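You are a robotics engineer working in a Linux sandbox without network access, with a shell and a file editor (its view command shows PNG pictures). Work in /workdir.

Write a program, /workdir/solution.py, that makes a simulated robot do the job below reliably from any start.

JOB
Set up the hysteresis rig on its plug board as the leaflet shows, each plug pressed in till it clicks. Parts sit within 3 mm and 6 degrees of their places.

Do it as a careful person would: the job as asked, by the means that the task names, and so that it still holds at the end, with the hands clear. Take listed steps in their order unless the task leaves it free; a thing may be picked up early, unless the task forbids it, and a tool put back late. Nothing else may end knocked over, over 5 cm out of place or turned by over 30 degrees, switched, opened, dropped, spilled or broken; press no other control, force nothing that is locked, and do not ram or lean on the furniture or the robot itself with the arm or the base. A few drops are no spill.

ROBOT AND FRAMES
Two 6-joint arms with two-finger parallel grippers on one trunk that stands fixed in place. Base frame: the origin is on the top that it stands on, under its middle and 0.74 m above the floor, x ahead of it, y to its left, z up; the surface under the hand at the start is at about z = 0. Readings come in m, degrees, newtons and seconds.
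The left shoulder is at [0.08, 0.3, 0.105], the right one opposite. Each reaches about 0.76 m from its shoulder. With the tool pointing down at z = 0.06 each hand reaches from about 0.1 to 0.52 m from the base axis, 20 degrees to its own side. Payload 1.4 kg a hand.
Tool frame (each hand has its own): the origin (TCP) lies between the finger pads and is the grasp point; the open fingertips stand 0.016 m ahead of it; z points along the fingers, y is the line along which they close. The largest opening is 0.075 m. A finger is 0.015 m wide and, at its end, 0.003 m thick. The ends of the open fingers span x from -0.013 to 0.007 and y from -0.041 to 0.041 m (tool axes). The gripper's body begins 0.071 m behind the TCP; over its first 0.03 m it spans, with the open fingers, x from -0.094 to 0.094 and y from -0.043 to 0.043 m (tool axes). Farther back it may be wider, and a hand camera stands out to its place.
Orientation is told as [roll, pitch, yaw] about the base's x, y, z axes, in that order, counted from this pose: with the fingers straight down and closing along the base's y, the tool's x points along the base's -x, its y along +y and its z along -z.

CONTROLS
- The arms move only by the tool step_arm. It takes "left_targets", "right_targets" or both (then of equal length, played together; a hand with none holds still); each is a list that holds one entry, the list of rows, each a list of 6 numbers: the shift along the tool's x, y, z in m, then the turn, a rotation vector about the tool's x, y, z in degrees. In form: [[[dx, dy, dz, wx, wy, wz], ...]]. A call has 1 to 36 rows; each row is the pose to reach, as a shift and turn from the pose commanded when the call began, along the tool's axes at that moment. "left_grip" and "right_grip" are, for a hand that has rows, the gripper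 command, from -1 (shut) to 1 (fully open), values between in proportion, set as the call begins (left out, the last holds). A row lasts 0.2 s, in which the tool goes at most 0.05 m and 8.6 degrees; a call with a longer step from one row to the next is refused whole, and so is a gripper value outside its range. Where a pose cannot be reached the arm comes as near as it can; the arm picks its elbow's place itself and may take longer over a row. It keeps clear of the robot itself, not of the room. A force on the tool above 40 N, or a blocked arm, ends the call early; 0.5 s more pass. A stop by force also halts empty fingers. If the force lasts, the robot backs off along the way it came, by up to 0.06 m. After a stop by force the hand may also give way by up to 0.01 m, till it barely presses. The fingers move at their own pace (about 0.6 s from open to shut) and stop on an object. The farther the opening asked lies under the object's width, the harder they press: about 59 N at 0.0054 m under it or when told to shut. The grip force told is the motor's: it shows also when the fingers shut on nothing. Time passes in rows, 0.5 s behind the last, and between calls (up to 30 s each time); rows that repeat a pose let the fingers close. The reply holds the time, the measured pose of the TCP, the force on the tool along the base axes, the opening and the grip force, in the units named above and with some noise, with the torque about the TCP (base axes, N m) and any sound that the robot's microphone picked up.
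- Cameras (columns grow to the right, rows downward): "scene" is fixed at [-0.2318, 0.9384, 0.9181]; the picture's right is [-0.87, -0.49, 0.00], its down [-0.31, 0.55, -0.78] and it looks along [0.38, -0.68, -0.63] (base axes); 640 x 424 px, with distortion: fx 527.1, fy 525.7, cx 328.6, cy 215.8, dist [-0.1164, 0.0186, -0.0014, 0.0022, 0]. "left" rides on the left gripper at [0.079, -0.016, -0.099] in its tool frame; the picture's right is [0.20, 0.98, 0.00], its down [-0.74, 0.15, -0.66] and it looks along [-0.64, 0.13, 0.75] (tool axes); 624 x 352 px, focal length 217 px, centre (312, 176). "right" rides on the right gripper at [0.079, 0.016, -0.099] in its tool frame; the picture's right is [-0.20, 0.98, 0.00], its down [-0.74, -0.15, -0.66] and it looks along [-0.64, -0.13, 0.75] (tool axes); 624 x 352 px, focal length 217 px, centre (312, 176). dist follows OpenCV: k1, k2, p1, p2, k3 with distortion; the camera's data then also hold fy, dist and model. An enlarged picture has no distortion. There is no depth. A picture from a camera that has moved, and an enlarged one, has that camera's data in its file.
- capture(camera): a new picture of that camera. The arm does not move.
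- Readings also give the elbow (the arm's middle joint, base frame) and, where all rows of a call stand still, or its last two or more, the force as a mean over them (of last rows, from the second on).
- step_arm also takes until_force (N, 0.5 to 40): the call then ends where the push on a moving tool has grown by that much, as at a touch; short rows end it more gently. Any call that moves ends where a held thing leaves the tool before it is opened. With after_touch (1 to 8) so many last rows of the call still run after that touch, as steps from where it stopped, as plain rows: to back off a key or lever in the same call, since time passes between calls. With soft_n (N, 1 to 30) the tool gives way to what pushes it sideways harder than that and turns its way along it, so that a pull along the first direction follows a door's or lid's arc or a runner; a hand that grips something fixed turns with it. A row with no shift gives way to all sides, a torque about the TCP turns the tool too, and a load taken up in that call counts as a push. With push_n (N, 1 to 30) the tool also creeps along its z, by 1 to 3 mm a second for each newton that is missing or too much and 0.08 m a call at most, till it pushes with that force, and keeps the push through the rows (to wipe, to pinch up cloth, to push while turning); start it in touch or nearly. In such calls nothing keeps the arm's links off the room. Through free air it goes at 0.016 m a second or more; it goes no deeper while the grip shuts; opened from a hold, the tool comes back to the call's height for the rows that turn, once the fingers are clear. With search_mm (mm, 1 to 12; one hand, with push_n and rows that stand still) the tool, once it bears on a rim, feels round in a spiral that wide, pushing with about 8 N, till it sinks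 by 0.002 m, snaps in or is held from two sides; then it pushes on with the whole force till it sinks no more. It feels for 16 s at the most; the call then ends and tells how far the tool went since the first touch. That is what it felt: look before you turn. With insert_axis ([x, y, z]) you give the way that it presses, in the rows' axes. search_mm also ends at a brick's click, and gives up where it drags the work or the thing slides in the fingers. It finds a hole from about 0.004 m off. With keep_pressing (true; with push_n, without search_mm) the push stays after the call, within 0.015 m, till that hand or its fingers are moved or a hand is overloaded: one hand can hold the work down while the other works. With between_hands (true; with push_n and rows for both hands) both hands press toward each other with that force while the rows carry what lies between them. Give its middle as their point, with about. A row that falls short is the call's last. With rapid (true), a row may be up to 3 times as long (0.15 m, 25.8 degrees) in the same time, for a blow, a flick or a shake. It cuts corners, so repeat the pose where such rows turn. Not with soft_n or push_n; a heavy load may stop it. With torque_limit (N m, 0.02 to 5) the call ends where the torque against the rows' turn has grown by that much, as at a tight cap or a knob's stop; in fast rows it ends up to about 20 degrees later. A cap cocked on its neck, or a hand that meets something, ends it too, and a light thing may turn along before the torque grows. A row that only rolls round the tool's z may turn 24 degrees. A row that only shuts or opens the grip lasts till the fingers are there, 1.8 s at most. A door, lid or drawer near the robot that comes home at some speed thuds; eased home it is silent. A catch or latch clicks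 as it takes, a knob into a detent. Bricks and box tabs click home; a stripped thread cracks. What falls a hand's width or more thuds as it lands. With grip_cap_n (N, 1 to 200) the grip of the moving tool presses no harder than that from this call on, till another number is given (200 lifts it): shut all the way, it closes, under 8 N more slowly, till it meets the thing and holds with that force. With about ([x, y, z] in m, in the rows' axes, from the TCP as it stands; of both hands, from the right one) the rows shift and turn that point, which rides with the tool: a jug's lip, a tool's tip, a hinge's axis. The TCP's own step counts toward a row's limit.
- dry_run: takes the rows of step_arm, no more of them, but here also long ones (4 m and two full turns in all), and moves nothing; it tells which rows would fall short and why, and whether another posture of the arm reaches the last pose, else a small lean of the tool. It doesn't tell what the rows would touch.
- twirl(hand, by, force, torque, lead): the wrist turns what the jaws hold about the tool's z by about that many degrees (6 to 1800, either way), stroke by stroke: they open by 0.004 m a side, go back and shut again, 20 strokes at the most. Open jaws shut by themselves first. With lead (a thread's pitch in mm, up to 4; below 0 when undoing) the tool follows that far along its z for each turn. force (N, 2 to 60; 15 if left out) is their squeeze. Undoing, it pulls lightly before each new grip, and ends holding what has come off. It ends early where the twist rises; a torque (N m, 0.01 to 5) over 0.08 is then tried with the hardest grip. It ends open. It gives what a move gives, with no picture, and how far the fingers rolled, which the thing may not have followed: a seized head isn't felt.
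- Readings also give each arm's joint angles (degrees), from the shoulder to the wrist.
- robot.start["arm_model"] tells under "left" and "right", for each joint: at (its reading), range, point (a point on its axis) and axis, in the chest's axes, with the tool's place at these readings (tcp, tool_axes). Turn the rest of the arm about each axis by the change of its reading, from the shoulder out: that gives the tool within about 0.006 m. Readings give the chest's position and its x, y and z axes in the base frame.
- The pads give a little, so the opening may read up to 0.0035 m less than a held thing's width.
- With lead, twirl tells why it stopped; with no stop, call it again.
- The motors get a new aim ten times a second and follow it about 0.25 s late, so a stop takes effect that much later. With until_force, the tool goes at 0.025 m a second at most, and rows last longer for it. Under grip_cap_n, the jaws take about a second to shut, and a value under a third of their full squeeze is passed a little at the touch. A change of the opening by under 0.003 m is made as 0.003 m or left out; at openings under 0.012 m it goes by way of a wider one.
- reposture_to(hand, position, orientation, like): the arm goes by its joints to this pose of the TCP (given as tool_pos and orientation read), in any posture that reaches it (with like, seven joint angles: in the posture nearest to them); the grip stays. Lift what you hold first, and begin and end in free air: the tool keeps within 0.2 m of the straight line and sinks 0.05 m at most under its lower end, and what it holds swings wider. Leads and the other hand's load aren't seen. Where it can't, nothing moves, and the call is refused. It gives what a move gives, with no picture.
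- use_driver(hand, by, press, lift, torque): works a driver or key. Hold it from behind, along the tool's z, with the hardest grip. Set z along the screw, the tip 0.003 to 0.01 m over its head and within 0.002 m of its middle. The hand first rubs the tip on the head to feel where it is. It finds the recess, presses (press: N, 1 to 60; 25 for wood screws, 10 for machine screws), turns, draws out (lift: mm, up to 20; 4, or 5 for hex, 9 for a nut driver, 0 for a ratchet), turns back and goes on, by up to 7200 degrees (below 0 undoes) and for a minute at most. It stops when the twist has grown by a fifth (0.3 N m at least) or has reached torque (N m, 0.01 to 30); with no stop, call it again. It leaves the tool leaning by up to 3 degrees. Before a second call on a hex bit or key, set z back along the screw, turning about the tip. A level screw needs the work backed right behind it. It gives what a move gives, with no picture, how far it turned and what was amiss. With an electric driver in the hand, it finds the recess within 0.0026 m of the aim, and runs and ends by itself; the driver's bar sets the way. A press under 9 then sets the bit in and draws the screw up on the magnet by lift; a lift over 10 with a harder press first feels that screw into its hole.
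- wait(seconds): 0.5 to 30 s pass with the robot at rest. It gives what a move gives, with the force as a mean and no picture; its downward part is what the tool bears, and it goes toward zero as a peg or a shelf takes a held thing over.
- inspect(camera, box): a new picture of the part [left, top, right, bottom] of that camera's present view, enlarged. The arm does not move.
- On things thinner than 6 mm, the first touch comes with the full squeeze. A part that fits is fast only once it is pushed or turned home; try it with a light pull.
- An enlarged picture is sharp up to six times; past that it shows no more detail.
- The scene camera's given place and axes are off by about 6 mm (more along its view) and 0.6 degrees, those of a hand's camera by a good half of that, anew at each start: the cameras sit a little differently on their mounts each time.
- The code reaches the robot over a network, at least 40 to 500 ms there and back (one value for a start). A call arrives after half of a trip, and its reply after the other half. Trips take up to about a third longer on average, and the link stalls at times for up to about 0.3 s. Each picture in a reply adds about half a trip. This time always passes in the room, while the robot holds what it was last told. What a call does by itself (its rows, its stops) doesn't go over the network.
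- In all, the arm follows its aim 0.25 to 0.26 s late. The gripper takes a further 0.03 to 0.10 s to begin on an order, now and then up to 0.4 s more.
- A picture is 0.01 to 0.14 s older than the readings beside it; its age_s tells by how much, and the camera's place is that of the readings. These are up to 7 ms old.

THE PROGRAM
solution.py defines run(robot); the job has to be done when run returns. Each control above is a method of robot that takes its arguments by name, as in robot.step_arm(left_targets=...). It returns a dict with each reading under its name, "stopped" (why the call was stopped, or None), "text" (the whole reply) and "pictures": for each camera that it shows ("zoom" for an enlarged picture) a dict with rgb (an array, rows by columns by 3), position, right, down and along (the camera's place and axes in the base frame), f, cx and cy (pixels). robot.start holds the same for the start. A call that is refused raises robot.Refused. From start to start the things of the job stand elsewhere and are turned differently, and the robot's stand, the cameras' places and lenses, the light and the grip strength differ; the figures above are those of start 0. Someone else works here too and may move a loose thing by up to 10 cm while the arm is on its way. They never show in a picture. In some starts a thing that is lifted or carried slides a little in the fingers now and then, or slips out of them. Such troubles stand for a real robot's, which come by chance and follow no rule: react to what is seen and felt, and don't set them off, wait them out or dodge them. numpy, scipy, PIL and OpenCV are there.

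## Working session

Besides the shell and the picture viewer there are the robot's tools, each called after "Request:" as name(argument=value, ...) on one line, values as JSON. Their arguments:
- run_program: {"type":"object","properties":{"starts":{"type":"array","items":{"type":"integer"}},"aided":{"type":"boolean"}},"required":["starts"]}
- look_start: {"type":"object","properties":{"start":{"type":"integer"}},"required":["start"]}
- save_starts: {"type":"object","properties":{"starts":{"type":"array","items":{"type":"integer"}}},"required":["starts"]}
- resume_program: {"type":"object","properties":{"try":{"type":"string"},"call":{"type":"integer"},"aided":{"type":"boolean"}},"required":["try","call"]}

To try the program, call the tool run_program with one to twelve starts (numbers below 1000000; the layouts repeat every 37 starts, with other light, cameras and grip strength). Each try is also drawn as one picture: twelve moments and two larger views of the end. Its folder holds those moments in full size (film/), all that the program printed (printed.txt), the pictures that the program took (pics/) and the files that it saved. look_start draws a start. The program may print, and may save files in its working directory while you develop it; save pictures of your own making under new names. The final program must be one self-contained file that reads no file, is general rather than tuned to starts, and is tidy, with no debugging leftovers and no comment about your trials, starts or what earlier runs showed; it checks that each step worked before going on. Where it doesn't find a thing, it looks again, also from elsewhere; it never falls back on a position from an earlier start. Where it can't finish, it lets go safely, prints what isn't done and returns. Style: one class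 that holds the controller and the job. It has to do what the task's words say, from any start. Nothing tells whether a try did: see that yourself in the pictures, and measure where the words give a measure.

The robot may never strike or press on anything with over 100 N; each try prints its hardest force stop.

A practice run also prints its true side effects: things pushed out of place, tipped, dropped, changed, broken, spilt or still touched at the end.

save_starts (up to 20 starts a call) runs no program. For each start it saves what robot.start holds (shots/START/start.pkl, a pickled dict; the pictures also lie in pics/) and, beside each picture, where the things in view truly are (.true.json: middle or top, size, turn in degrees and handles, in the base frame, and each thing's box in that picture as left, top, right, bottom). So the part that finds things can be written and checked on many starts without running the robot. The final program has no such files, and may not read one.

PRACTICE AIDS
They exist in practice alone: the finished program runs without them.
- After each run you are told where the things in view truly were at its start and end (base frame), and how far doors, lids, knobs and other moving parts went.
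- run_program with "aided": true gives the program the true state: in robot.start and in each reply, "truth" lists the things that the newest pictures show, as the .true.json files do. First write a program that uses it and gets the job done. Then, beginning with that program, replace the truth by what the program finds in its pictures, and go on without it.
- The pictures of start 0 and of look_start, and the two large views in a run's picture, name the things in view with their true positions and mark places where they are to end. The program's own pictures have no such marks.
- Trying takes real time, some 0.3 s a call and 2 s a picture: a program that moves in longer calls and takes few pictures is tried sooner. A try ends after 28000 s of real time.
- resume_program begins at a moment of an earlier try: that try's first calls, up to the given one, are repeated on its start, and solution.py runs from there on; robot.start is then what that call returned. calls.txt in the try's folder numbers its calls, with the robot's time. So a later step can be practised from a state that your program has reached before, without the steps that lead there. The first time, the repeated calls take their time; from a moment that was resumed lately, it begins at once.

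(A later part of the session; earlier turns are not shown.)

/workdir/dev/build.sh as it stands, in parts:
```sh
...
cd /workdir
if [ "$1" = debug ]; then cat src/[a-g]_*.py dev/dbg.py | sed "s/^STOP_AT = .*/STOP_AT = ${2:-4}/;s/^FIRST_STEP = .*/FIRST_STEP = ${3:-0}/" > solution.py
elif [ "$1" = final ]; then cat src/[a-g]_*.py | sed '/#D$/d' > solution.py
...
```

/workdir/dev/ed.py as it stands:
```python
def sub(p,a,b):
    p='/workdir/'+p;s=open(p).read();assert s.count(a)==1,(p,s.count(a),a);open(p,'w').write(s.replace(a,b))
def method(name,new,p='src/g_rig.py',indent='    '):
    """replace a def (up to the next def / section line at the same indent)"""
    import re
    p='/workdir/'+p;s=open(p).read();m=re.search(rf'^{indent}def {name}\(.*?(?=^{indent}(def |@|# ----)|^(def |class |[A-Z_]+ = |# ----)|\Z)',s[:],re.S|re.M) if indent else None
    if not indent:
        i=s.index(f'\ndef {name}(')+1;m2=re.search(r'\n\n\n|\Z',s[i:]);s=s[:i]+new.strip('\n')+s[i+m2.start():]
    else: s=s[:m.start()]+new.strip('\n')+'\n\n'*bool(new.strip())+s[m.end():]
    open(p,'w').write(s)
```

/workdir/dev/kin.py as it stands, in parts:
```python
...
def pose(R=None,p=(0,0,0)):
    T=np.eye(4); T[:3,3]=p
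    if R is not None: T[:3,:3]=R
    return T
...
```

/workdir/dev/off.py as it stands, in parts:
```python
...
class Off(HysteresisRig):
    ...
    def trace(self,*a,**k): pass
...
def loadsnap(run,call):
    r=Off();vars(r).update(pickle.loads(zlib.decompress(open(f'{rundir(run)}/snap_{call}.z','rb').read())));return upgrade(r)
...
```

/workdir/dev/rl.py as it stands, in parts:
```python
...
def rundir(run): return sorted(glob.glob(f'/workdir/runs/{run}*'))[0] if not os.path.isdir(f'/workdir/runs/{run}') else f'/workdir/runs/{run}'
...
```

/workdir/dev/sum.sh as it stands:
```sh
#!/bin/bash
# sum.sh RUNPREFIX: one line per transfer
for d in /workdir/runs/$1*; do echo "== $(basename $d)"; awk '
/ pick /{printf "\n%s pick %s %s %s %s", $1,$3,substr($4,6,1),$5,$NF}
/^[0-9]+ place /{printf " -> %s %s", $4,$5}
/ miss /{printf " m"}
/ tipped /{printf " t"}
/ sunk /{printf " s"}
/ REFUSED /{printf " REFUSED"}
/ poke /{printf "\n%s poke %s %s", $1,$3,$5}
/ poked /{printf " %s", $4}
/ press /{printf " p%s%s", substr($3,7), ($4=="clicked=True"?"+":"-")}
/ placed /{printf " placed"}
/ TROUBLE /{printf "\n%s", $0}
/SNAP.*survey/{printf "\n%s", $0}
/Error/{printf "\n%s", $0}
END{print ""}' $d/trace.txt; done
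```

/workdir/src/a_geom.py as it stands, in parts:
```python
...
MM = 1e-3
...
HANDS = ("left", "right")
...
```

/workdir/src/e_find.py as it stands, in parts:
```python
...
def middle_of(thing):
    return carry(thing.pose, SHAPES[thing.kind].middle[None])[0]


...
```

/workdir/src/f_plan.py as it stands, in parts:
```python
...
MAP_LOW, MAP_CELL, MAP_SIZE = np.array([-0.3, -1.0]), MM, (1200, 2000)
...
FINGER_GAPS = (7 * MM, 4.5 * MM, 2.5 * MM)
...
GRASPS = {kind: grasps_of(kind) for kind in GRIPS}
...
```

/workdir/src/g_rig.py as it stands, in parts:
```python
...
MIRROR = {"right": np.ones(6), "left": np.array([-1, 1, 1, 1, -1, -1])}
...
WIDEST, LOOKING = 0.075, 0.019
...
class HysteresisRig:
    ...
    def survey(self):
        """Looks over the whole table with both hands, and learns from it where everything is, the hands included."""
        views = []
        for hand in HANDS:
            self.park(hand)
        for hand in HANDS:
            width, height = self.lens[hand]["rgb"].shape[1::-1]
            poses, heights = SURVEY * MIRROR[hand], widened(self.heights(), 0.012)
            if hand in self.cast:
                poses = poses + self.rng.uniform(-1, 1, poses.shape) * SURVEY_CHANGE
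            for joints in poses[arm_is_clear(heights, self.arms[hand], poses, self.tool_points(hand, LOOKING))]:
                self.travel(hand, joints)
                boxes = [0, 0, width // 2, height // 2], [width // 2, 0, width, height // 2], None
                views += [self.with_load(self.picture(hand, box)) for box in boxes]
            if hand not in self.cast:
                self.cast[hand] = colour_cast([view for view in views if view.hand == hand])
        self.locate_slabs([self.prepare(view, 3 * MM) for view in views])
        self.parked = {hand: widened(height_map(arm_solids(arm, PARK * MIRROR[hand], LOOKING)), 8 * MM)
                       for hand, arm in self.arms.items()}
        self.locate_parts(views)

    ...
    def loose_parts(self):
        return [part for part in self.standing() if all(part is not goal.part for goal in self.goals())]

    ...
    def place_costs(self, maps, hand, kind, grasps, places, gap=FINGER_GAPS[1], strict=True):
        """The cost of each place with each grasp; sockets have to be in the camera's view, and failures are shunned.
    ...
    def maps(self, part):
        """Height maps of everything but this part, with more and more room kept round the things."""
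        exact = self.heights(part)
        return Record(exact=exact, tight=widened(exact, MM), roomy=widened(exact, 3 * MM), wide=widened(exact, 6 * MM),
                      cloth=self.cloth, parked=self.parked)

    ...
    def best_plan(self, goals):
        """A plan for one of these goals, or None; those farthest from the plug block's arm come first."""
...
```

```bash
cd /workdir; diff old/src_047/f_plan.py src/f_plan.py; cat src/f_plan.py | sed -n 1,260p
```

```text
29a30
> BODY_ROOM = 7 * MM
56a58,67
> def vacated(heights, points, radius):
>     """The map with a shaft cut round each of these points, known to be free, that lies buried in it."""
>     heights = heights.copy()
>     for point in points[points[:, 2] < heights_at(heights, points)]:
>         low, high = (((point[:2] + way * radius - MAP_LOW) / MAP_CELL).round().astype(int) for way in (-1, 1))
>         shaft = heights[low[0]:high[0], low[1]:high[1]]
>         shaft[:] = np.minimum(shaft, point[2] - 2 * MM)
>     return heights
> 
> 
98,99c109,110
< def arm_is_clear(heights, arm, joints, tool_points):
<     """For each row of joint angles: is the arm, with these points of the tool's frame, above the map and off itself?"""
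---
> def arm_points(arm, joints, tool_points):
>     """Where these points of the tool's frame are, and points on the wrist and the forearm."""
101,103c112,118
<     clear = ((headroom(heights, carry(links[-1], tool_points)) > 0) & (headroom(heights, carry(links[3], LINK_POINTS[3])) > 0)
<              & (headroom(heights, carry(links[2], LINK_POINTS[2])) > 0))
<     clear[clear] = body_room(arm.hand, joints[clear], tool_points) > 7 * MM
---
>     return np.concatenate([carry(links[-1], tool_points)] + [carry(links[link], LINK_POINTS[link]) for link in (2, 3)], -2)
> 
> 
> def arm_is_clear(heights, arm, joints, tool_points, least_room=BODY_ROOM):
>     """For each row of joint angles: is the arm above the map and off itself?"""
>     clear = headroom(heights, arm_points(arm, joints, tool_points)) > 0
>     clear[clear] = body_room(arm.hand, joints[clear], tool_points) > least_room
109a125
>     near_room = min(BODY_ROOM, body_room(arm.hand, np.array([start, goal]), tool_points).min() - 2 * MM)
115,116c131,132
<         return all(arm_is_clear(heights, arm, joints[rows], tool_points).all()
<                    for heights, rows in ((near_map, close), (far_map, ~close)) if rows.any())
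---
>         return all(arm_is_clear(heights, arm, joints[rows], tool_points, room).all()
>                    for heights, room, rows in ((near_map, near_room, close), (far_map, BODY_ROOM, ~close)) if rows.any())
201c217
<     costs = np.full((len(poses), len(grasps.tool)), np.inf)
---
>     costs, heights = np.full((len(poses), len(grasps.tool)), np.inf), np.maximum(maps.tight, maps.parked[OTHER[arm.hand]])
207c223
<         keep = headroom(maps.tight, carry(tools, points[::9])) > 0
---
>         keep = headroom(heights, carry(tools, points[::9])) > 0
215,216c231,232
<         for stage in (0, 2):
<             keep[keep] = arm_is_clear(maps.tight, arm, joints[stage, keep], points)
---
>         for stage in joints:
>             keep[keep] = arm_is_clear(heights, arm, stage[keep], points)
228c244
<                        + sum(cost * (headroom(heights, probes) < 0) for cost, heights, probes in hindrances))
---
>                        + sum(cost * (headroom(things, probes) < 0) for cost, things, probes in hindrances))
# ---------------------------------------------------------------- free room

MAP_LOW, MAP_CELL, MAP_SIZE = np.array([-0.3, -1.0]), MM, (1200, 2000)


def surface(solids, spacing):
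    """Points on the surfaces of convex solids, about so far apart."""
    points = []
    for solid in solids:
        for triangle in solid.corners[ConvexHull(solid.corners).simplices]:
            count = int(np.linalg.norm(triangle - np.roll(triangle, 1, 0), axis=1).max() / spacing * 2) + 1
            points += [np.array([i, j, count - i - j]) @ triangle / count for i in range(count + 1) for j in range(count + 1 - i)]
    points = np.array(points)
    kept = list(np.unique(np.concatenate([s.corners for s in solids]).round(5), axis=0))
    distance = np.linalg.norm(points[:, None] - kept, axis=2).min(1)
    while distance.max() > spacing * 0.75:
        kept.append(points[distance.argmax()])
        distance = np.minimum(distance, np.linalg.norm(points - kept[-1], axis=1))
    return np.array(kept)


FINGER_POINTS = np.r_[surface(FINGERS[1][:1], 8 * MM), surface(FINGERS[1][1:], 20 * MM)]
BODY_POINTS = {hand: np.r_[surface(PALM[:1], 30 * MM), surface(PALM[1:], 45 * MM), surface(CAMERA[hand] + STALK[hand], 22 * MM)]
               for hand in HANDS}
LINK_SOLIDS = {1: cuboid(-38, 38, -42, 42, -40, 300), 2: cuboid(-85, 32, -36, 36, -30, 280), 3: cuboid(-97, 35, -36, 36, 10, 105)}
LINK_POINTS = {link: surface([solid], 60 * MM) for link, solid in LINK_SOLIDS.items()}
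# What the robot keeps its left hand clear of, as rods with two ends and a radius: upper arm, column, foot and trunk.
BODY_RODS = np.array([(0, 1, -8, -35, 8, 259, 42), (41, 304, 4, 60, 300, 96, 54), (70, 223, 44, 64, 382, 32, 33),
                      (18, 13, 0, -116, -5, 475, 25)]) * MM
BODY_ROOM = 7 * MM


def gripper_points(hand, width):
    finger = FINGER_POINTS + (0, width / 2, 0)
    return np.r_[finger, finger * (1, -1, 1), BODY_POINTS[hand]]


def arm_solids(arm, joints, width):
    links = true_links(arm, joints)
    return (sum((placed([solid], links[link]) for link, solid in LINK_SOLIDS.items()), [])
            + placed(gripper_solids(width) + CAMERA[arm.hand] + STALK[arm.hand], links[-1]))


def height_map(solids):
    """The height of the tallest solid over each cell of the table."""
    heights = np.zeros(MAP_SIZE, np.float32)
    for solid in sorted(solids, key=lambda solid: solid.corners[:, 2].max()):
        cells = ((solid.corners[:, :2] - MAP_LOW) / MAP_CELL * 16)[:, ::-1].round().astype(np.int32)
        cv2.fillConvexPoly(heights, cv2.convexHull(cells), float(solid.corners[:, 2].max()), shift=4)
    return heights


def widened(heights, margin):
    size = 2 * round(margin / MAP_CELL) + 1
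    return cv2.dilate(heights, np.ones((size, size), np.uint8)) + margin


def vacated(heights, points, radius):
    """The map with a shaft cut round each of these points, known to be free, that lies buried in it."""
    heights = heights.copy()
    for point in points[points[:, 2] < heights_at(heights, points)]:
        low, high = (((point[:2] + way * radius - MAP_LOW) / MAP_CELL).round().astype(int) for way in (-1, 1))
        shaft = heights[low[0]:high[0], low[1]:high[1]]
        shaft[:] = np.minimum(shaft, point[2] - 2 * MM)
    return heights


def heights_at(heights, points):
    cells = np.clip((points[..., :2] - MAP_LOW) / MAP_CELL + 0.5, 0, np.array(MAP_SIZE) - 1).astype(np.int32)
    return heights[cells[..., 0], cells[..., 1]]


def headroom(heights, points):
    """How far the points lie above the map, at the least, for each set of points."""
    return (points[..., 2] - heights_at(heights, points)).min(-1)


def leaflet_solids(pose):
    """The leaning leaflet as a flight of steps, with the room behind it."""
    steps = [cuboid(-215, 215, y, y + 10.2, -6, 1) for y in np.arange(-153, 153, 10.2)]
    return placed(steps + [cuboid(-215, 215, 150, 153, -130, 0)], pose)


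def cloth_heights(colours, solids):
    """Mounds over the large coloured patches that no known thing explains."""
    cells = FLOOR_PLAN.size // 2
    share = colours.shares[:cells, [LABEL[name] for name in ("blue", "yellow", "red", "green")]].max(1)
    covered = ((share > 0.5) & (clearance(colours.points[:cells], solids) > 0.012)).reshape(FLOOR_PLAN.shape[:2]).astype(np.uint8)
    covered = cv2.morphologyEx(cv2.morphologyEx(covered, cv2.MORPH_CLOSE, np.ones((3, 3))), cv2.MORPH_OPEN, np.ones((7, 7)))
    covered = cv2.dilate(covered, cv2.getStructuringElement(cv2.MORPH_ELLIPSE, (11, 11)))
    inside = cv2.distanceTransform(covered, cv2.DIST_L2, 3) * CELL
    corner = (FLOOR_PLAN[0, 0] - MAP_LOW) / MAP_CELL
    scale = np.array([[CELL / MAP_CELL, 0, corner[1]], [0, CELL / MAP_CELL, corner[0]]])
    return cv2.warpAffine(np.minimum(6 * inside, np.minimum(0.045 + 0.5 * inside, 0.09)), scale, MAP_SIZE[::-1])


def body_room(hand, joints, tool_points):
    """For each row of joint angles: how far the robot, going by its readings, takes the hand to be from its body."""
    links, room = link_poses(hand, joints), np.full(len(joints), np.inf)
    near = links[-1][:, 0, 3] < 0.35
    frames = [inverse(links[1][near]) @ links[-1][near]] + [links[-1][near]] * 3
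    for rod, frame in zip(BODY_RODS, frames):
        points, axis = carry(frame, tool_points) * (1, SIDE[hand], 1) - rod[:3], rod[3:6] - rod[:3]
        points -= np.clip(points @ axis / (axis @ axis), 0, 1)[..., None] * axis
        room[near] = np.minimum(room[near], np.sqrt(np.einsum("ijk,ijk->ij", points, points).min(1)) - rod[6])
    return room


def arm_points(arm, joints, tool_points):
    """Where these points of the tool's frame are, and points on the wrist and the forearm."""
    links = true_links(arm, joints)
    return np.concatenate([carry(links[-1], tool_points)] + [carry(links[link], LINK_POINTS[link]) for link in (2, 3)], -2)


def arm_is_clear(heights, arm, joints, tool_points, least_room=BODY_ROOM):
    """For each row of joint angles: is the arm above the map and off itself?"""
    clear = headroom(heights, arm_points(arm, joints, tool_points)) > 0
    clear[clear] = body_room(arm.hand, joints[clear], tool_points) > least_room
    return clear


def route(near_map, far_map, arm, start, goal, tool_points, rng):
    """Joint waypoints to the goal that keep well above the map, and just above it close to both ends; or None."""
    ends = true_tool(arm, np.array([start, goal]))
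    near_room = min(BODY_ROOM, body_room(arm.hand, np.array([start, goal]), tool_points).min() - 2 * MM)

    def free(a, b):
        joints = np.linspace(a, b, int(abs(b - a).max()) + 3)[1:]
        probes = carry(true_tool(arm, joints), tool_points[::40])
        close = np.linalg.norm(probes[:, None] - carry(ends, tool_points[::40]), axis=3).max(2).min(1) < 0.055
        return all(arm_is_clear(heights, arm, joints[rows], tool_points, room).all()
                   for heights, room, rows in ((near_map, near_room, close), (far_map, BODY_ROOM, ~close)) if rows.any())

    def length(*joints):
        return sum(np.linalg.norm((b - a) * (1, 1.5, 1, 0.6, 0.5, 0.3)) for a, b in zip(joints, joints[1:]))

    if free(start, goal):
        return [goal]
    exits = joints_for(arm, np.concatenate([np.r_[shift(z=rise) @ ends, ends @ shift(z=-rise)] for rise in (0.03, 0.05, 0.08)]))
    for spread in (2, 7, 20):
        vias = start + rng.uniform(-0.3, 1.3, (70, 1)).clip(0, 1) * (goal - start) + rng.normal(0, spread, (70, 6))
        vias[:, 1:3] -= rng.uniform(0, 15 + spread, (70, 1)) * (1, 0.3)
        vias = np.r_[exits, vias.clip(JOINT_LOW + 4, JOINT_HIGH - 4)]
        vias = vias[joint_room(vias) > 3]
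        vias = vias[arm_is_clear(far_map, arm, vias, tool_points)]
        firsts, lasts = [via for via in vias if free(start, via)], [via for via in vias if free(via, goal)]
        for a, b in sorted(itertools.product(firsts, lasts), key=lambda pair: length(start, *pair, goal))[:150]:
            if free(a, b):
                return [a, b, goal]
    return None


def viewpoints(far_map, arm, mount, point, solids, tool_points, rng):
    """Joint angles at which the hand's camera has a near and free view of the point, with the camera's places."""
    count = 1500
    aimed = turn(2, rng.uniform(0, 360, count)) @ turn(0, rng.uniform(125, 175, count)) @ turn(2, rng.uniform(0, 360, count))
    eyes = point - aimed[:, :3, 2] * rng.uniform(0.15, 0.26, (count, 1))
    cameras = aimed @ turn(0, -20)
    cameras[:, :3, 3] = eyes
    joints = joints_for(arm, cameras @ inverse(mount))
    keep = (joint_room(joints) > 5) & ~hidden(point, eyes, [s for s in solids if clearance(point[None], [s])[0] > 0])
    keep[keep] = arm_is_clear(far_map, arm, joints[keep], tool_points)
    return joints[keep], eyes[keep]


# ---------------------------------------------------------------- grasps and transfers

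FINGER_GAPS = (7 * MM, 4.5 * MM, 2.5 * MM)
BACK_OFF, PLUG_TOP = 0.045, 0.028
ENTRY = {"core": 12 * MM, "yoke": 7 * MM, **dict.fromkeys(COILS, 50 * MM), **dict.fromkeys(SOCKETS, 14 * MM)}
# The ways up, as places in UPRIGHTS, in which a part may be set down; those that serve most often come twice.
RESTS = {"core": (0, 0, 4, 5), "yoke": (0,), **dict.fromkeys(COILS, (0, 0, 0, 2, 3, 4, 5)),
         **dict.fromkeys(SOCKETS, (2, 2, 3, 3, 4, 5))}
# A grip is the axis along which the fingers close, the point that they close on, the width, the room that the open
# fingers have to leave, and the spots of the pad (x, z, cost) that may lie on that point.
PLUG_PADS = [(0, 6.5, 0), (0, 10, 0.15), (0, 13.5, 0.45)]
GRIPS = {"link": [(0, (0, 0, 14.5), 18, 3, PLUG_PADS), (1, (0, 0, 14.5), 36, 3, PLUG_PADS)]
         + [(2, (x, 0, 14), 28, 0.4, [(0, 16, 1), (7, 16, 1.3), (-5, 16, 1.3)]) for x in (-2.8, 2.8)],
         "red": [(axis, (0, 0, 8), 43, 3, [(0, 4, 0), (0, 10, 0.3)]) for axis in (0, 1)],
         "core": [(axis, (0, 0, z), 20, 3, [(0, 9, cost), (0, 13, cost + 0.3)]) for axis, z, cost in ((1, 13, 0), (2, 10, 0.5))]
         + [(axis, (x, 0, 53), 20, 3, [(0, 5, 0.6), (0, 9, 0.7), (0, 13, 0.9)]) for axis in (0, 1) for x in (-34, 34)],
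         "yoke": [(axis, (0, 0, z), 20, 3, [(0, 6, cost), (0, 10, cost + 0.2)]) for axis, z, cost in ((1, 11, 0), (2, 10, 0.5))]}


def grasps_of(kind):
    """The tool's poses in the part's frame in which the hand fits round it, with their widths and costs."""
    shape, rows = SHAPES[kind], []
    for axis, point, width, room, pads in GRIPS[kind]:
        closing = (turn(2, -90), np.eye(4), turn(0, 90))[axis]
        opening = width * MM + 2 * FINGER_GAPS[1]
        points, solids = np.concatenate([gripper_points(hand, opening) for hand in HANDS]), gripper_solids(opening)
        for (x, z, cost), angle, flip in itertools.product(pads, np.arange(0, 360, 7.5), (0, 180)):
            tool = shift(*np.array(point) * MM) @ closing @ turn(1, angle) @ turn(2, flip) @ shift(-x * MM, 0, -z * MM)
            gaps = np.r_[clearance(carry(tool, points), shape.solids), clearance(carry(inverse(tool), shape.skin), solids)]
            if gaps.min() > room * MM:
                rows.append((tool, width * MM, cost))
    return Record(outline=shape.outline, **dict(zip(("tool", "width", "cost"), map(np.array, zip(*rows)))))


def pokes():
    """The tool's poses in a plug's frame in which the shut fingertips bear on the middle of its top."""
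    leaning = [turn(1, 180 + lean) @ shift(-np.interp(lean, (-5, 5), (7, -5)) * MM, 0, -0.016)
               for lean in np.arange(-45, 46, 7.5)]
    tools = np.array([shift(z=PLUG_TOP) @ turn(2, yaw) @ tool for yaw in range(0, 360, 15) for tool in leaning])
    return Record(outline=SHAPES["link"].outline, tool=tools, width=np.zeros(len(tools)), cost=3 * (1 + tools[:, 2, 2]))


GRASPS = {kind: grasps_of(kind) for kind in GRIPS}
GRASPS.update(dict.fromkeys(SOCKETS, GRASPS["link"]), blue=GRASPS["red"])
POKES = pokes()
DRAGS = [turn(2, way) @ shift(x=length) @ turn(2, -way) for way in range(0, 360, 30) for length in (0.02, 0.04)]


def handling_costs(maps, arm, grasps, poses, lifts, gap, strict):
    """What it costs to take up or set down a part in each pose with each grasp; infinite where it cannot be done."""
    least_room, least_downward = (3.5, 0.49) if strict else (1.5, 0.38)
    costs, heights = np.full((len(poses), len(grasps.tool)), np.inf), np.maximum(maps.tight, maps.parked[OTHER[arm.hand]])
    downward = -poses[:, 2, :3] @ grasps.tool[:, :3, 2].T
    for width in np.unique(grasps.width):
        i, j = np.nonzero((downward > least_downward) & (grasps.width == width))
        tools = poses[i] @ grasps.tool[j]
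        points = gripper_points(arm.hand, width + 2 * gap)
        keep = headroom(heights, carry(tools, points[::9])) > 0
        keep[keep] = joint_room(backward(arm.hand, inverse(arm.stand) @ tools[keep]) - arm.offset) > least_room
        i, j, tools = i[keep], j[keep], tools[keep]
        lifted = tools.copy()
        lifted[:, 2, 3] += lifts[i]
        joints = joints_for(arm, np.array([tools, lifted, tools @ shift(z=-BACK_OFF)]))
        room = joint_room(joints).min(0)
        keep = (room > least_room) & (abs(joints - joints[0]).max((0, 2)) < 45)
        for stage in joints:
            keep[keep] = arm_is_clear(heights, arm, stage[keep], points)
        i, j, tools, joints, room = i[keep], j[keep], tools[keep], joints[0, keep], room[keep]
        body = carry(tools, points)
        near_sight, far_sight = (carry(tools, np.linspace((0, 0, 0.008), CAMERA_PLACE[arm.hand] - (0, 0, back), 14)[1:])
                                 for back in (0, 0.035))
        ground = carry(poses[i], grasps.outline)[..., 2].min(1)
        hindrances = ((0.35, maps.roomy, body), (0.35, maps.wide, body),
                      (1, maps.exact, near_sight), (3, maps.tight, far_sight), (3, maps.cloth, far_sight))
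        costs[i, j] = (1 + grasps.cost[j] + (1 - downward[i, j]) + 0.06 * np.maximum(12 - room, 0)
                       + np.interp(-headroom(maps.cloth, body), (0, 0.001, 0.06), (0, 1.5, 15))
                       + np.interp(body_room(arm.hand, joints, points[::3]), (0.01, 0.03), (1.5, 0))
                       + 2 * (near_sight[:, -1, 2] < ground + 8 * MM)
                       + sum(cost * (headroom(things, probes) < 0) for cost, things, probes in hindrances))
    return costs


def camera_dip(poses, grasps):
    """The sine of the angle at which the hand's camera looks down on a part in each pose, for each grasp."""
    return -poses[:, 2, :3] @ (grasps.tool[:, :3, :3] @ (-0.58, 0, 0.81)).T


def resting_places(kind, centre, count, rng):
    """Random poses in which the part would rest on the table: near the centre or between the arms."""
    shape, rests = SHAPES[kind], UPRIGHTS[list(RESTS[kind])]
    near, between = rng.normal(centre[:2], 0.13, (count, 2)), rng.normal((0.28, 0), 0.1, (count, 2))
    points = np.where(rng.random((count, 1)) < 0.5, near, between)
    poses = turn(2, rng.uniform(0, 360, count)) @ rests[rng.integers(0, len(rests), count)] @ shift(*-shape.middle)
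    poses[:, :2, 3] += points
    return poses[(abs(points - (0.3, 0)) < (0.17, 0.5)).all(1)]
```

```bash
cd /workdir; cat dev/off.py; for s in 108 84 87 89 92 81 82; do bash dev/sum.sh 049_start$s | grep -v "^$" | head -40 | cut -c1-150 | awk '/TROUBLE/{n++} n<3'; done
```

```text
exec(open('/workdir/dev/rl.py').read())
import zlib,io
NAMES=dict(NAMES,**{k:k for k in PART_COUNTS})
class Off(HysteresisRig):
    def __init__(self): pass
    def trace(self,*a,**k): pass
    trace_move=trace_view=trace_fit=trace_parts=trace
def snaps(run): return sorted(int(f.split('_')[-1][:-2]) for f in glob.glob(rundir(run)+'/snap_*.z'))
def upgrade(r):
    for p in r.parts: vars(p).setdefault('credit', CERTAIN if p.on else 0)
    for g in r.goals(): vars(g).setdefault('pokes', 0)
    r.parked = {h: widened(height_map(arm_solids(a, PARK * MIRROR[h], LOOKING)), 8 * MM) for h, a in r.arms.items()}
    return r
def loadsnap(run,call):
    r=Off();vars(r).update(pickle.loads(zlib.decompress(open(f'{rundir(run)}/snap_{call}.z','rb').read())));return upgrade(r)
def first_snap(run,kind):
    """the first transfer snapshot at which this kind is picked"""
    last=None
    for l in open(rundir(run)+'/trace.txt'):
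        w=l.split()
        if len(w)>3 and w[1]=='SNAP' and w[3]=='transfer': last=int(w[2])
        if len(w)>2 and w[1]=='pick' and w[2]==kind: return last
== 049_start108
0 SNAP 0 survey
73 pick link r cost=8.55 on=block -> cost=7.25 on=block placed
133 pick link l cost=5.25 on=block -> cost=2.15 on=board p16+ placed
198 pick link r cost=2.37 on=block -> cost=1.04 on=board m m p16+ placed
249 pick link r cost=10.7 on=None -> cost=7.66 on=None
301 pick link r cost=5.16 on=None -> cost=1.54 on=board p16+ placed
354 pick link r cost=11.4 on=None -> cost=6.44 on=None
410 pick link l cost=3.64 on=None -> cost=1.34 on=board p16+ placed
450 pick link r cost=14.1 on=None -> cost=10.7 on=None
502 pick link r cost=8.22 on=None -> cost=4.6 on=block placed
540 pick link r cost=2.31 on=block -> cost=1 on=board p20+ placed
572 pick yellow r cost=10.4 on=None -> cost=7.4 on=None
614 pick yellow l cost=4.9 on=None -> cost=1.29 on=board m p16+ placed
658 pick orange r cost=2.32 on=block -> cost=1.01 on=board m m p24+ placed
701 pick green r cost=2.3 on=block -> cost=1 on=board p16+ placed
726 TROUBLE there was no way to bring the fuse plug 
726 SNAP 395 survey
800 TROUBLE there was no way to bring the fuse plug 
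800 SNAP 469 survey
== 049_start84
0 SNAP 0 survey
89 pick link r cost=2.62 on=block -> cost=1.31 on=board s p16+ placed
144 pick link r cost=2.37 on=block -> cost=1.03 on=board p20+ placed
180 pick link r cost=2.37 on=block -> cost=1.03 on=board m p16+ placed
226 pick link r cost=11.1 on=None -> cost=7.74 on=None
282 pick link r cost=5.24 on=None -> cost=1.2 on=board s p16+ placed
331 pick link r cost=11.1 on=None -> cost=7.75 on=None
375 pick link r cost=5.24 on=None -> cost=1.2 on=board p16+ placed
418 pick green r cost=11.3 on=None -> cost=8.59 on=block placed
461 pick green r cost=4.97 on=block -> cost=2.27 on=board s p24+ placed
505 pick orange r cost=2.53 on=block -> cost=1.21 on=board p16+ placed
541 pick yellow r cost=2.32 on=block -> cost=1.01 on=board p16+ placed
573 pick white r cost=2.3 on=block -> cost=1 on=board p12+ placed
605 TROUBLE there was no way to bring the ferrite core 
605 SNAP 342 survey
693 TROUBLE there was no way to bring the ferrite core 
693 SNAP 416 survey
== 049_start87
0 SNAP 0 survey
144 pick link r cost=2.36 on=block -> cost=1.03 on=board p16+ placed
190 pick link r cost=2.3 on=block -> cost=1 on=board p16+ placed
219 pick link r cost=2.3 on=block -> cost=1 on=board p16+ placed
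244 pick link r cost=2.3 on=block -> cost=1 on=board p16+ placed
272 TROUBLE there was no way to bring the link plug 
272 SNAP 177 survey
384 pick link r cost=3.33 on=None -> cost=1.2 on=board p20+ placed
422 pick white r cost=2.6 on=block -> cost=1.1 on=board s p20+ placed
462 pick yellow r cost=14.1 on=None -> cost=11.1 on=None
502 pick yellow r cost=8.56 on=None -> cost=4.52 on=block placed
537 pick yellow r cost=2.32 on=block -> cost=1.01 on=board m p16+ placed
575 pick orange r cost=2.3 on=block -> cost=1 on=board m m m p32- placed
623 poke orange tool=[ p24+ height=0.147
639 pick green r cost=11.1 on=None -> cost=7.75 on=None
675 pick green r cost=5.24 on=None -> cost=1.21 on=board p12+ placed
713 TROUBLE there was no way to bring the ferrite core 
713 SNAP 464 survey
== 049_start89
0 SNAP 0 survey
80 pick link r cost=2.46 on=block -> cost=1.31 on=board p16+ placed
141 pick link r cost=2.32 on=block -> cost=1.01 on=board p16+ placed
170 pick link r cost=2.3 on=block -> cost=1 on=board s p12+ placed
202 pick link r cost=12.1 on=None -> cost=7.74 on=None
250 pick link r cost=5.24 on=None -> cost=1.21 on=board p16+ placed
291 TROUBLE there was no way to bring the link plug 
291 SNAP 183 survey
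370 TROUBLE there was no way to bring the link plug 
370 SNAP 257 survey
== 049_start92
0 SNAP 0 survey
78 pick link l cost=5.28 on=block -> cost=2.16 on=board p16+ placed
143 pick link r cost=2.37 on=block -> cost=1.09 on=board p16+ placed
181 pick link r cost=2.37 on=block -> cost=1.03 on=board m p16+ placed
226 pick link r cost=11.8 on=None -> cost=7.95 on=None
276 pick link r cost=4.03 on=None -> cost=1.75 on=board m p16+ placed
319 poke link tool=[
338 TROUBLE there was no way to bring the link plug 
338 SNAP 205 survey
414 pick link r cost=15.2 on=None -> cost=10.8 on=None
468 pick link r cost=8.22 on=None -> cost=4.61 on=block placed
507 pick link r cost=2.32 on=block -> cost=1.01 on=board p20+ placed
543 pick white l cost=3.74 on=None -> cost=1.36 on=board p16+ placed
582 pick yellow r cost=5.22 on=block -> cost=2.15 on=board p20+ placed
629 pick orange r cost=2.32 on=block -> cost=1.01 on=board p16+ placed
656 pick green r cost=4.65 on=None -> cost=2.32 on=board p16+ placed
690 pick core l cost=2.77 on=None -> cost=1.38 on=board t placed
732 pick red l cost=3.83 on=None -> cost=2.2 on=board t placed
779 pick blue l cost=4.96 on=None -> cost=5.73 on=None
813 pick blue r cost=4.01 on=None -> cost=3.18 on=board t placed
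864 pick yoke l cost=5.72 on=None -> cost=4.37 on=None
895 pick yoke l cost=2.86 on=None -> cost=1.78 on=board t placed
== 049_start81
0 SNAP 0 survey
104 pick link r cost=8.55 on=block -> cost=7.25 on=block placed
172 pick link l cost=5.22 on=block -> cost=2.11 on=board p16+ placed
246 pick link r cost=2.37 on=block -> cost=1.05 on=board p16+ placed
290 pick link r cost=2.32 on=block -> cost=1.01 on=board p16+ placed
327 pick link r cost=13.7 on=None -> cost=10.7 on=None
382 pick link r cost=8.22 on=None -> cost=4.61 on=block placed
431 pick link r cost=2.32 on=block -> cost=1.01 on=board p16+ placed
469 pick link r cost=12.6 on=None -> cost=6.61 on=None
525 pick link r cost=3.83 on=None -> cost=1.53 on=board m m p16+ placed
584 pick white r cost=17 on=None -> cost=14 on=None
637 pick white r cost=11.5 on=None -> cost=7.46 on=block placed
702 pick white l cost=5.01 on=block -> cost=2.19 on=board m p12+ placed
759 pick yellow r cost=12 on=None -> cost=6.74 on=None
815 pick yellow r cost=3.94 on=None -> cost=1.21 on=board m s p16+ placed
869 pick orange r cost=11 on=None -> cost=7.98 on=None
918 pick orange r cost=5.47 on=None -> cost=1.4 on=board p20+ placed
965 TROUBLE there was no way to bring the capacitor plug 
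965 SNAP 426 survey
1067 pick green r cost=13.5 on=None -> cost=7.5 on=None
1130 pick green r cost=4.7 on=None -> cost=1.82 on=board m s p16+ placed
1182 pick core l cost=2.77 on=None -> cost=1.38 on=board t placed
1237 pick red l cost=4.01 on=None -> cost=3.2 on=board t placed
1293 pick blue l cost=5.01 on=None -> cost=2.14 on=board t placed
1361 pick yoke l cost=2.94 on=None -> cost=1.53 on=board t placed
== 049_start82
0 SNAP 0 survey
83 pick link r cost=5.24 on=block -> cost=2.23 on=board m p16+ placed
153 pick link r cost=2.37 on=block -> cost=1.05 on=board m p16+ placed
203 pick link r cost=2.37 on=block -> cost=1.03 on=board p20+ placed
237 pick link r cost=11 on=None -> cost=8.01 on=None
292 pick link r cost=5.51 on=None -> cost=1.48 on=board s p20+ placed
344 pick link r cost=14.1 on=None -> cost=10.8 on=None
391 pick link r cost=8.22 on=None -> cost=4.61 on=block placed
430 pick link r cost=2.32 on=block -> cost=1.01 on=board p16+ placed
468 pick orange r cost=5.87 on=block -> cost=4.57 on=block placed
500 pick orange l cost=2.91 on=block -> cost=1.43 on=board m p16+ placed
555 pick green r cost=2.51 on=block -> cost=1.47 on=board m p20+ placed
604 pick white r cost=13.4 on=None -> cost=8.11 on=None
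644 TROUBLE something is in the way of the fuse plug 
646 SNAP 355 survey -> cost=8.15 on=None
768 TROUBLE something is in the way of the fuse plug 
770 SNAP 435 survey
```

```bash
cd /workdir; export OMP_NUM_THREADS=1; cat dev/rl.py | head -20; cat > dev/z4.py <<'E'
exec(open('/workdir/dev/off.py').read())
import time
def nextgoals(r):
    for step in r.steps:
        und=[g for g in step if not g.home]
        if und: return [g for g in und if not g.part]
def tr(run,n):
    return [int(l.split()[2]) for l in open(rundir(run)+'/trace.txt') if ' SNAP ' in l and 'transfer' in l][n]
def lastbefore(run,k=0):
    last=None;out=[]
    for l in open(rundir(run)+'/trace.txt'):
        w=l.split()
        if len(w)>3 and w[1]=='SNAP' and w[3]=='transfer': last=int(w[2])
        if 'no way to bring' in l: out.append(last)
    return out[k]
if __name__=='__main__' and 'z4' in sys.argv[0]:
  for run in sys.argv[1:]:
    call=lastbefore(run)
    for mode in ('as is','no parked'):
        r=loadsnap(run,call)
        if mode=='no parked': r.parked={h:np.zeros(MAP_SIZE,np.float32) for h in HANDS}
        goals=nextgoals(r);t=time.time()
        parts=[p for p in r.loose_parts() if any(p.kind==g.kind for g in goals)]
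        print(run,call,mode,'held',bool(r.held),[(p.kind,(middle_of(p)*1000).round(),p.pose[2,:3].round(2)) for p in parts])
        for p in parts:
            m=r.maps(p)
            print('  takes',[[int(np.isfinite(r.place_costs(m,h,p.kind,GRASPS[p.kind],[p],gap)).sum()) for h in HANDS] for gap in FINGER_GAPS[1:]])
        pl=r.best_plan(goals);print('  plan',pl and (pl.cost,pl.hand),round(time.time()-t))
E
python dev/z4.py 049_start108 049_start84 049_start87 049_start89 049_start81 049_start92 2>&1 | cut -c1-220
```

```text
# run-log helpers: load(run) -> log with views (rgb, pose, fits)
exec(open('/workdir/dev/lib.py').read())
def rundir(run): return sorted(glob.glob(f'/workdir/runs/{run}*'))[0] if not os.path.isdir(f'/workdir/runs/{run}') else f'/workdir/runs/{run}'
def loadrun(run):
    d=rundir(run);L=pickle.load(open(d+'/log.pkl','rb'))
    files=sorted((f for f in glob.glob(d+'/pics/*.png') if not os.path.basename(f).startswith('000')),key=lambda f:int(os.path.basename(f).split('_')[0]))
    for v,f in zip(L['views'][::-1],files[::-1]): v['file']=f
    return L
def getview(L,k):
    e=L['views'][k];rgb=cv2.imread(e['file'])[...,::-1].copy();st=next((s for s in L['states'] if s['cast'].get(e['hand']) is not None),None)
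    v=Record(hand=e['hand'],joints=e['joints'],rgb=rgb,f=e['f'],centre=e['centre'],whole=e['whole'],pose=e['pose'],image=cv2.GaussianBlur(rgb,(0,0),.6),blurred=cv2.GaussianBlur(rgb,(0,0),1.8),carried=gripper_solids(e['width']),tool=e['tool'],fits=e['fits'],width=e['width'])
    v.obstacles=placed(v.carried,e['tool']);v.labels=labelled(rgb,st['cast'][e['hand']] if st else np.ones(3));paint(v,v.obstacles,MM)
    v.pale=np.where(v.labels==LABEL['dark'],labelled(rgb,st['cast'][e['hand']] if st else np.ones(3),2),v.labels)
    for f in v.fits: f['solids']=[convex(c) for c in f['obstacles']]
    return v
def overlay(v,S=2,gamma=.7):
    im=cv2.resize((255*(v.rgb[...,::-1]/255.)**gamma).astype('u1'),None,fx=S,fy=S,interpolation=cv2.INTER_CUBIC)
    for fi in v.fits:
        f=features(v,SHAPES[fi['kind']],fi['pose'],fi['solids']+v.obstacles);px,_=project(v,carry(inverse(v.pose)@fi['pose'],f.point))
        for p,k in zip(px,f.kind): cv2.circle(im,tuple(np.round(((p+.5)*S-.5)*16).astype(int)),16,[(255,0,255),(255,255,0),(0,255,0),(0,0,255)][int(k)],-1,cv2.LINE_AA,4)
049_start108 395 as is held False [('white', array([ 338., -124.,    9.]), array([ 1.,  0., -0.]))]
  takes [[0, 0], [0, 0]]
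  plan None 0
049_start108 395 no parked held False [('white', array([ 338., -124.,    9.]), array([ 1.,  0., -0.]))]
  takes [[0, 4], [0, 5]]
  plan (np.float64(17.617752616849806), 'right') 27
049_start84 342 as is held False [('core', array([504., 377.,  10.]), array([ 0.,  1., -0.]))]
  takes [[0, 0], [0, 0]]
  plan None 0
049_start84 342 no parked held False [('core', array([504., 377.,  10.]), array([ 0.,  1., -0.]))]
  takes [[30, 0], [30, 0]]
  plan (np.float64(9.904200038444639), 'left') 7
049_start87 177 as is held False []
  plan None 0
049_start87 177 no parked held False []
  plan None 0
049_start89 183 as is held False [('link', array([ 432., -309.,    9.]), array([ 1., -0.,  0.]))]
  takes [[0, 0], [0, 0]]
  plan None 0
049_start89 183 no parked held False [('link', array([ 432., -309.,    9.]), array([ 1., -0.,  0.]))]
  takes [[0, 3], [0, 3]]
  plan (np.float64(14.118108675371513), 'right') 21
049_start81 426 as is held False [('green', array([ 335., -134.,    9.]), array([ 1.,  0., -0.]))]
  takes [[0, 0], [0, 0]]
  plan None 0
049_start81 426 no parked held False [('green', array([ 335., -134.,    9.]), array([ 1.,  0., -0.]))]
  takes [[0, 6], [0, 8]]
  plan (np.float64(12.304200038444637), 'right') 37
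049_start92 196 as is held False [('link', array([ 491., -156.,    9.]), array([1., 0., 0.]))]
  takes [[0, 0], [0, 0]]
  plan None 0
049_start92 196 no parked held False [('link', array([ 491., -156.,    9.]), array([1., 0., 0.]))]
  takes [[0, 3], [0, 3]]
  plan (np.float64(12.853846095664945), 'right') 36
```

```bash
cd /workdir; export OMP_NUM_THREADS=1; python - <<'E'
exec(open('/workdir/dev/ed.py').read())
sub('src/g_rig.py',"PARK * MIRROR[hand], LOOKING)), 8 * MM)\n","PARK * MIRROR[hand], LOOKING)), 8 * MM) - 8 * MM\n")
sub('dev/dbg.py',"LOOKING)), 8 * MM) for","LOOKING)), 8 * MM) - 8 * MM for")
sub('dev/off.py',"LOOKING)), 8 * MM) for","LOOKING)), 8 * MM) - 8 * MM for")
E
awk '$1>=604 && $1<=650' runs/049_start82/trace.txt | cut -c1-230; echo ...; awk '$1>=740 && $1<=900' runs/049_start82/trace.txt | grep -v pict | cut -c1-230 | head -90
```

```text
604   move r 5  [-0.4  1.7 -2.   0.4  0.2  0.1] F [-0.6 -0.8 -1.5] w50.2  
604 placed green on=board goal=True clicked=True miss=[-0. -0.  0.  0.  0. -0.]
604 SNAP 339 transfer
604 pick white hand=right cost=13.4 tool=[ 501 -296   28] z[ 0.2  0.7 -0.7] x[-0.2 -0.7 -0.7] width=0.028 gap=0.0045 on=None
623   move r 16  [-0.2 -0.4  0.9 -0.4  0.1 -0.4] F [-3.1  1.6 -0.7] w37.1  
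623   pict 128 r [-0.2  0.2  0.9 -0.2  0.1 -0.3]
623  fit 128  white 0.64 n71 c0.70 [ 1.6 -2.3  0.8  0.4 -0.4  0. ]
625   move r 3  [-1.8  0.3  0.3 -0.2 -0.1 -0.1] F [-1.8  0.2 -0.9] w37.1  
625   pict 129 r [-1.4  0.7  0.4 -0.1 -0.1 -0.1]
625  fit 129  white 0.65 n59 c0.83 [-0.1  0.5  1.   0.2 -0.3  0.2]
627   move r 2  [-0.7  0.7  0.6  0.1  0.1  0.1] F [-4.9  0.9  0.2] w37.1  
628   move r 4 T [-1.2 -0.3 -0.   0.3 -0.2 -0. ] F [-1.7  0.7 -0.1] w37.1  
628   pict 130 r [-1.3 -0.  -0.1  0.2 -0.2 -0.1]
628  fit 130  white 0.49 n35 c0.67 [ 0.2  0.5  0.3 -0.3 -0.1  1.4]
630   move r 1 T [-1.3 -0.3  0.1  0.3 -0.2 -0. ] F [0.1 0.2 0.3] w26.7  
632   move r 4  [-0.2 -0.5 -2.5  0.3  0.1 -0. ] F [ 0.8  0.5 -2.5] w26.7  
632   pict 131 r [-0.3  0.2 -1.5  0.2 -0.  -0.1]
632  fit 131 held(0.01) white 0.72 n40 c1.00 [-0.6  0.2  0.  -0.2  0.2 -0. ]
632  credit value=10.4
632 place white cost=8.11 on=None goal=False pose=[370  51  44] z[-0.9 -0.4  0. ] x[ 0.4 -0.9  0. ] tool=[364  27  51] z[-0.3  0.6 -0.7] x[-0.3  0.7  0.7]
640   move r 25  [-0.4  1.2  2.4  0.3 -0.1  0.1] F [-1.7 -1.   0.6] w26.7  
640   pict 132 r [-0.3  1.   1.6  0.2 -0.1  0. ]
640  fit 132 held(-0.06) white 0.56 n38 c1.00 [ 0.5  0.2 -0.1 -0.3 -0.1 -0.2]
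640  credit value=10.4
642   move r 4  [ 1.4  2.4  7.8  1.6 -0.1 -0. ] F [-2.4 -1.3  4.1] w26.7  
644   move r 4 T [ 0.   2.8 14.   3.1  1.  -0.1] F [ 1.  -5.  11.9] w26.7  
644 TROUBLE something is in the way of the fuse plug 
645   move r 1 T [ 0.   2.8 14.   3.1  1.  -0.1] F [ 1.5 -4.8 13.2] w26.7  
646   move r 4  [-0.6 -0.3 -3.2 -0.2  0.3  0. ] F [-0.3  0.8 -1.2] w26.7  
646 SNAP 355 survey
...
764   move r 10  [-3.1  0.1  0.2 -0.3 -0.3  0.2] F [ 1.3  1.2 -0.3] w26.7  
764  fit 187 held(0.06) white 0.49 n40 c1.00 [ 0.6  0.1 -0.1 -0.1 -0.  -0. ]
764  credit value=10.4
766   move r 4  [-0.1  3.8  8.4  1.8  0.   0.3] F [-0.7 -0.1  5.2] w26.7  
768   move r 4 T [-0.8  4.8 14.8  3.6  0.6  0.4] F [-0.4 -3.5 10.8] w26.9  
768 TROUBLE something is in the way of the fuse plug 
769   move r 1 T [-0.8  4.8 14.8  3.6  0.6  0.4] F [-0.7 -3.9 10.6] w26.9  
770   move r 4  [-0.5 -0.3 -2.3  0.1  0.3  0.1] F [ 0.8  0.6 -1.8] w26.7  
770 SNAP 435 survey
775   move r 18  [-3.1 -0.3  1.1 -0.5 -0.4 -0.5] F [ 2.  -1.2  0.9] w26.7  
778   move l 7  [ 0.3 -0.9  0.2  0.5  0.   0.1] F [-1.7 -0.7 -2.3] w19.0  
782   move l 16  [-0.7 -1.  -1.8 -0.4  0.1 -0.1] F [ 1.1 -0.1  3. ] w19.0  
786   move l 9  [-1.4 -0.2  0.9 -0.7 -0.1  0.1] F [-3.8  0.2 -2.1] w19.0  
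789   move l 11  [-1.7  1.  -1.1  0.4 -0.1 -0.4] F [ 1.7 -1.2  1.2] w19.0  
794   move l 19  [ 0.2  1.  -1.8  0.5 -0.1 -0.4] F [ 2.2 -1.8  1.4] w19.0  
800   move l 18  [-1.  -0.5 -1.4  0.1  0.4 -0.4] F [ 0.5 -0.9 -0.4] w19.0  
804   move l 13  [ 2.3  0.9  1.1 -0.4 -0.5  0.5] F [-1.7  2.7 -3.6] w19.0  
808   move l 15  [-0.9 -0.5 -3.3  0.2  0.3  0.3] F [-2.4 -1.7 -1.6] w19.0  
812   move l 12  [-0.  -1.4  2.4 -0.5  0.3  0.7] F [2.2 1.1 0.7] w19.0  
816   move l 11  [ 3.4  0.1 -0.5 -0.2 -0.2 -0.1] F [ 0.1 -0.6 -1.4] w19.0  
818   move r 7  [-0.7 -0.3  1.3 -0.5  0.1 -0.3] F [-1.   1.7 -4.2] w26.7  
823   move r 17  [1.1 3.5 0.1 0.2 0.1 0.1] F [-0.9  0.1 -1.2] w26.7  
826   move r 8  [-1.6  2.4 -0.8  0.3 -0.   0.1] F [-1.7 -0.8 -1.3] w26.7  
830   move r 10  [ 0.5 -1.7 -1.2 -0.4 -0.  -0. ] F [2.4 1.2 0.6] w26.7  
835   move r 20  [ 0.4 -2.  -1.  -0.6 -0.3  0.5] F [1.7 1.3 2.1] w26.7  
840   move r 18  [-1.9 -0.7 -0.8 -0.5  0.7  0.4] F [0.2 0.8 1.8] w26.7  
844   move r 12  [ 1.6 -1.1  0.7  0.1 -0.3 -0.4] F [3.  1.6 2.1] w26.7  
849   move r 15  [-0.8 -1.  -0.5 -0.3  0.2 -0.2] F [-1.7  2.1 -2.4] w26.7  
853   move r 13  [ 1.3  1.6  2.7  0.2 -0.  -0.4] F [ 2.4 -0.7  0.3] w26.7  
853 check link share=0.882 count=321
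853 check link share=0.892 count=286
853 check link share=0.873 count=283
853 check link share=0.902 count=296
853 check link share=0.89 count=354
853 check orange share=0.772 count=320
853 check green share=0.691 count=349
853 parts link^:0.70[228 106  40] link^:0.77[411  91  40] link^:0.60[252  12  40] link^:0.63[312   7  40] link^:0.69[372   2  40] orange^:0.85[459  87  40] green^:0.85[431  -3  40] white:0.51[   0    0 1014] yellow^:0.75[ 292 -234
853 SNAP 509 transfer
875   move r 17  [-0.4  1.1 -0.3 -0.1  0.4  0.5] F [ 0.7 -0.8  1.4] w26.7  
876   move r 2 T [-0.5  0.7 -0.  -0.1  0.2  0.3] F [-0.2 -0.3  0.6] w26.7  
877   move r 2 T [-0.6  1.1 -0.1  0.   0.1  0.2] F [ 0.2 -0.2  1.2] w26.7  
878   move r 2 T [-0.9  0.4 -0.2  0.   0.1  0.2] F [-0.1  0.2  0.5] w26.7  
880   move r 2 T [-0.6  0.9 -0.3  0.1  0.1  0.1] F [-0.5  0.1  2.3] w26.7  
881   move r 2 T [-0.7  0.4  0.1  0.   0.1  0.1] F [-0.8  0.7  1.4] w26.7  
882   move r 2 T [-1.  -0.6 -0.2 -0.   0.1  0.1] F [-0.3  1.1  0.8] w26.7  
883   move r 2 T [-0.6  0.2  0.2  0.1 -0.   0. ] F [ 0.8 -0.4  1.5] w26.7  
884   move r 2 T [-0.5 -0.2 -0.1  0.   0.1  0.1] F [-0.5 -1.5 -1.1] w26.7  
885   move r 2 T [-0.3  0.3 -0.3  0.1 -0.  -0.1] F [-0.3 -0.2  1.4] w26.7  
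886   move r 2 T [-0.   0.9  0.3  0.2  0.   0. ] F [ 0.1 -0.6  0.6] w26.7  
887   move r 2 T [0.1 1.5 0.2 0.2 0.  0. ] F [-0.9  0.6  2.1] w26.7  
888   move r 2 T [ 0.6  2.1 -0.5  0.3  0.  -0. ] F [-0.8  1.6  2.9] w26.7  
889   move r 2 T [ 1.3  2.2  1.3  0.3 -0.5  0. ] F [-1.   1.2  4.7] w26.7  
890   move r 2 T [ 3.2  2.4  3.   0.3 -1.2 -0.1] F [-2.1  1.2  7.6] w26.7  
892   move r 2 T [ 4.4  2.9  4.5  0.4 -2.  -0.1] F [-1.9  0.4  9.8] w26.7  
893   move r 1 T [ 1.5  2.5  0.4  0.1 -0.7 -0.1] F [-1.   2.   1.1] w41.7  
894   move r 5  [ 0.2  2.4 -1.   0.   0.1  0. ] F [ 0.7 -2.5 -1.7] w41.7  
894 TROUBLE a part had to be put aside 
894 SNAP 527 survey
898   move r 14  [ 0.3  2.3 -3.5 -0.2 -0.4 -0.3] F [-1.2  1.2 -2.8] w18.7  
900   move l 7  [0.7 0.5 0.3 0.5 0.2 0. ] F [-0.5  0.8  1.4] w19.0  
```

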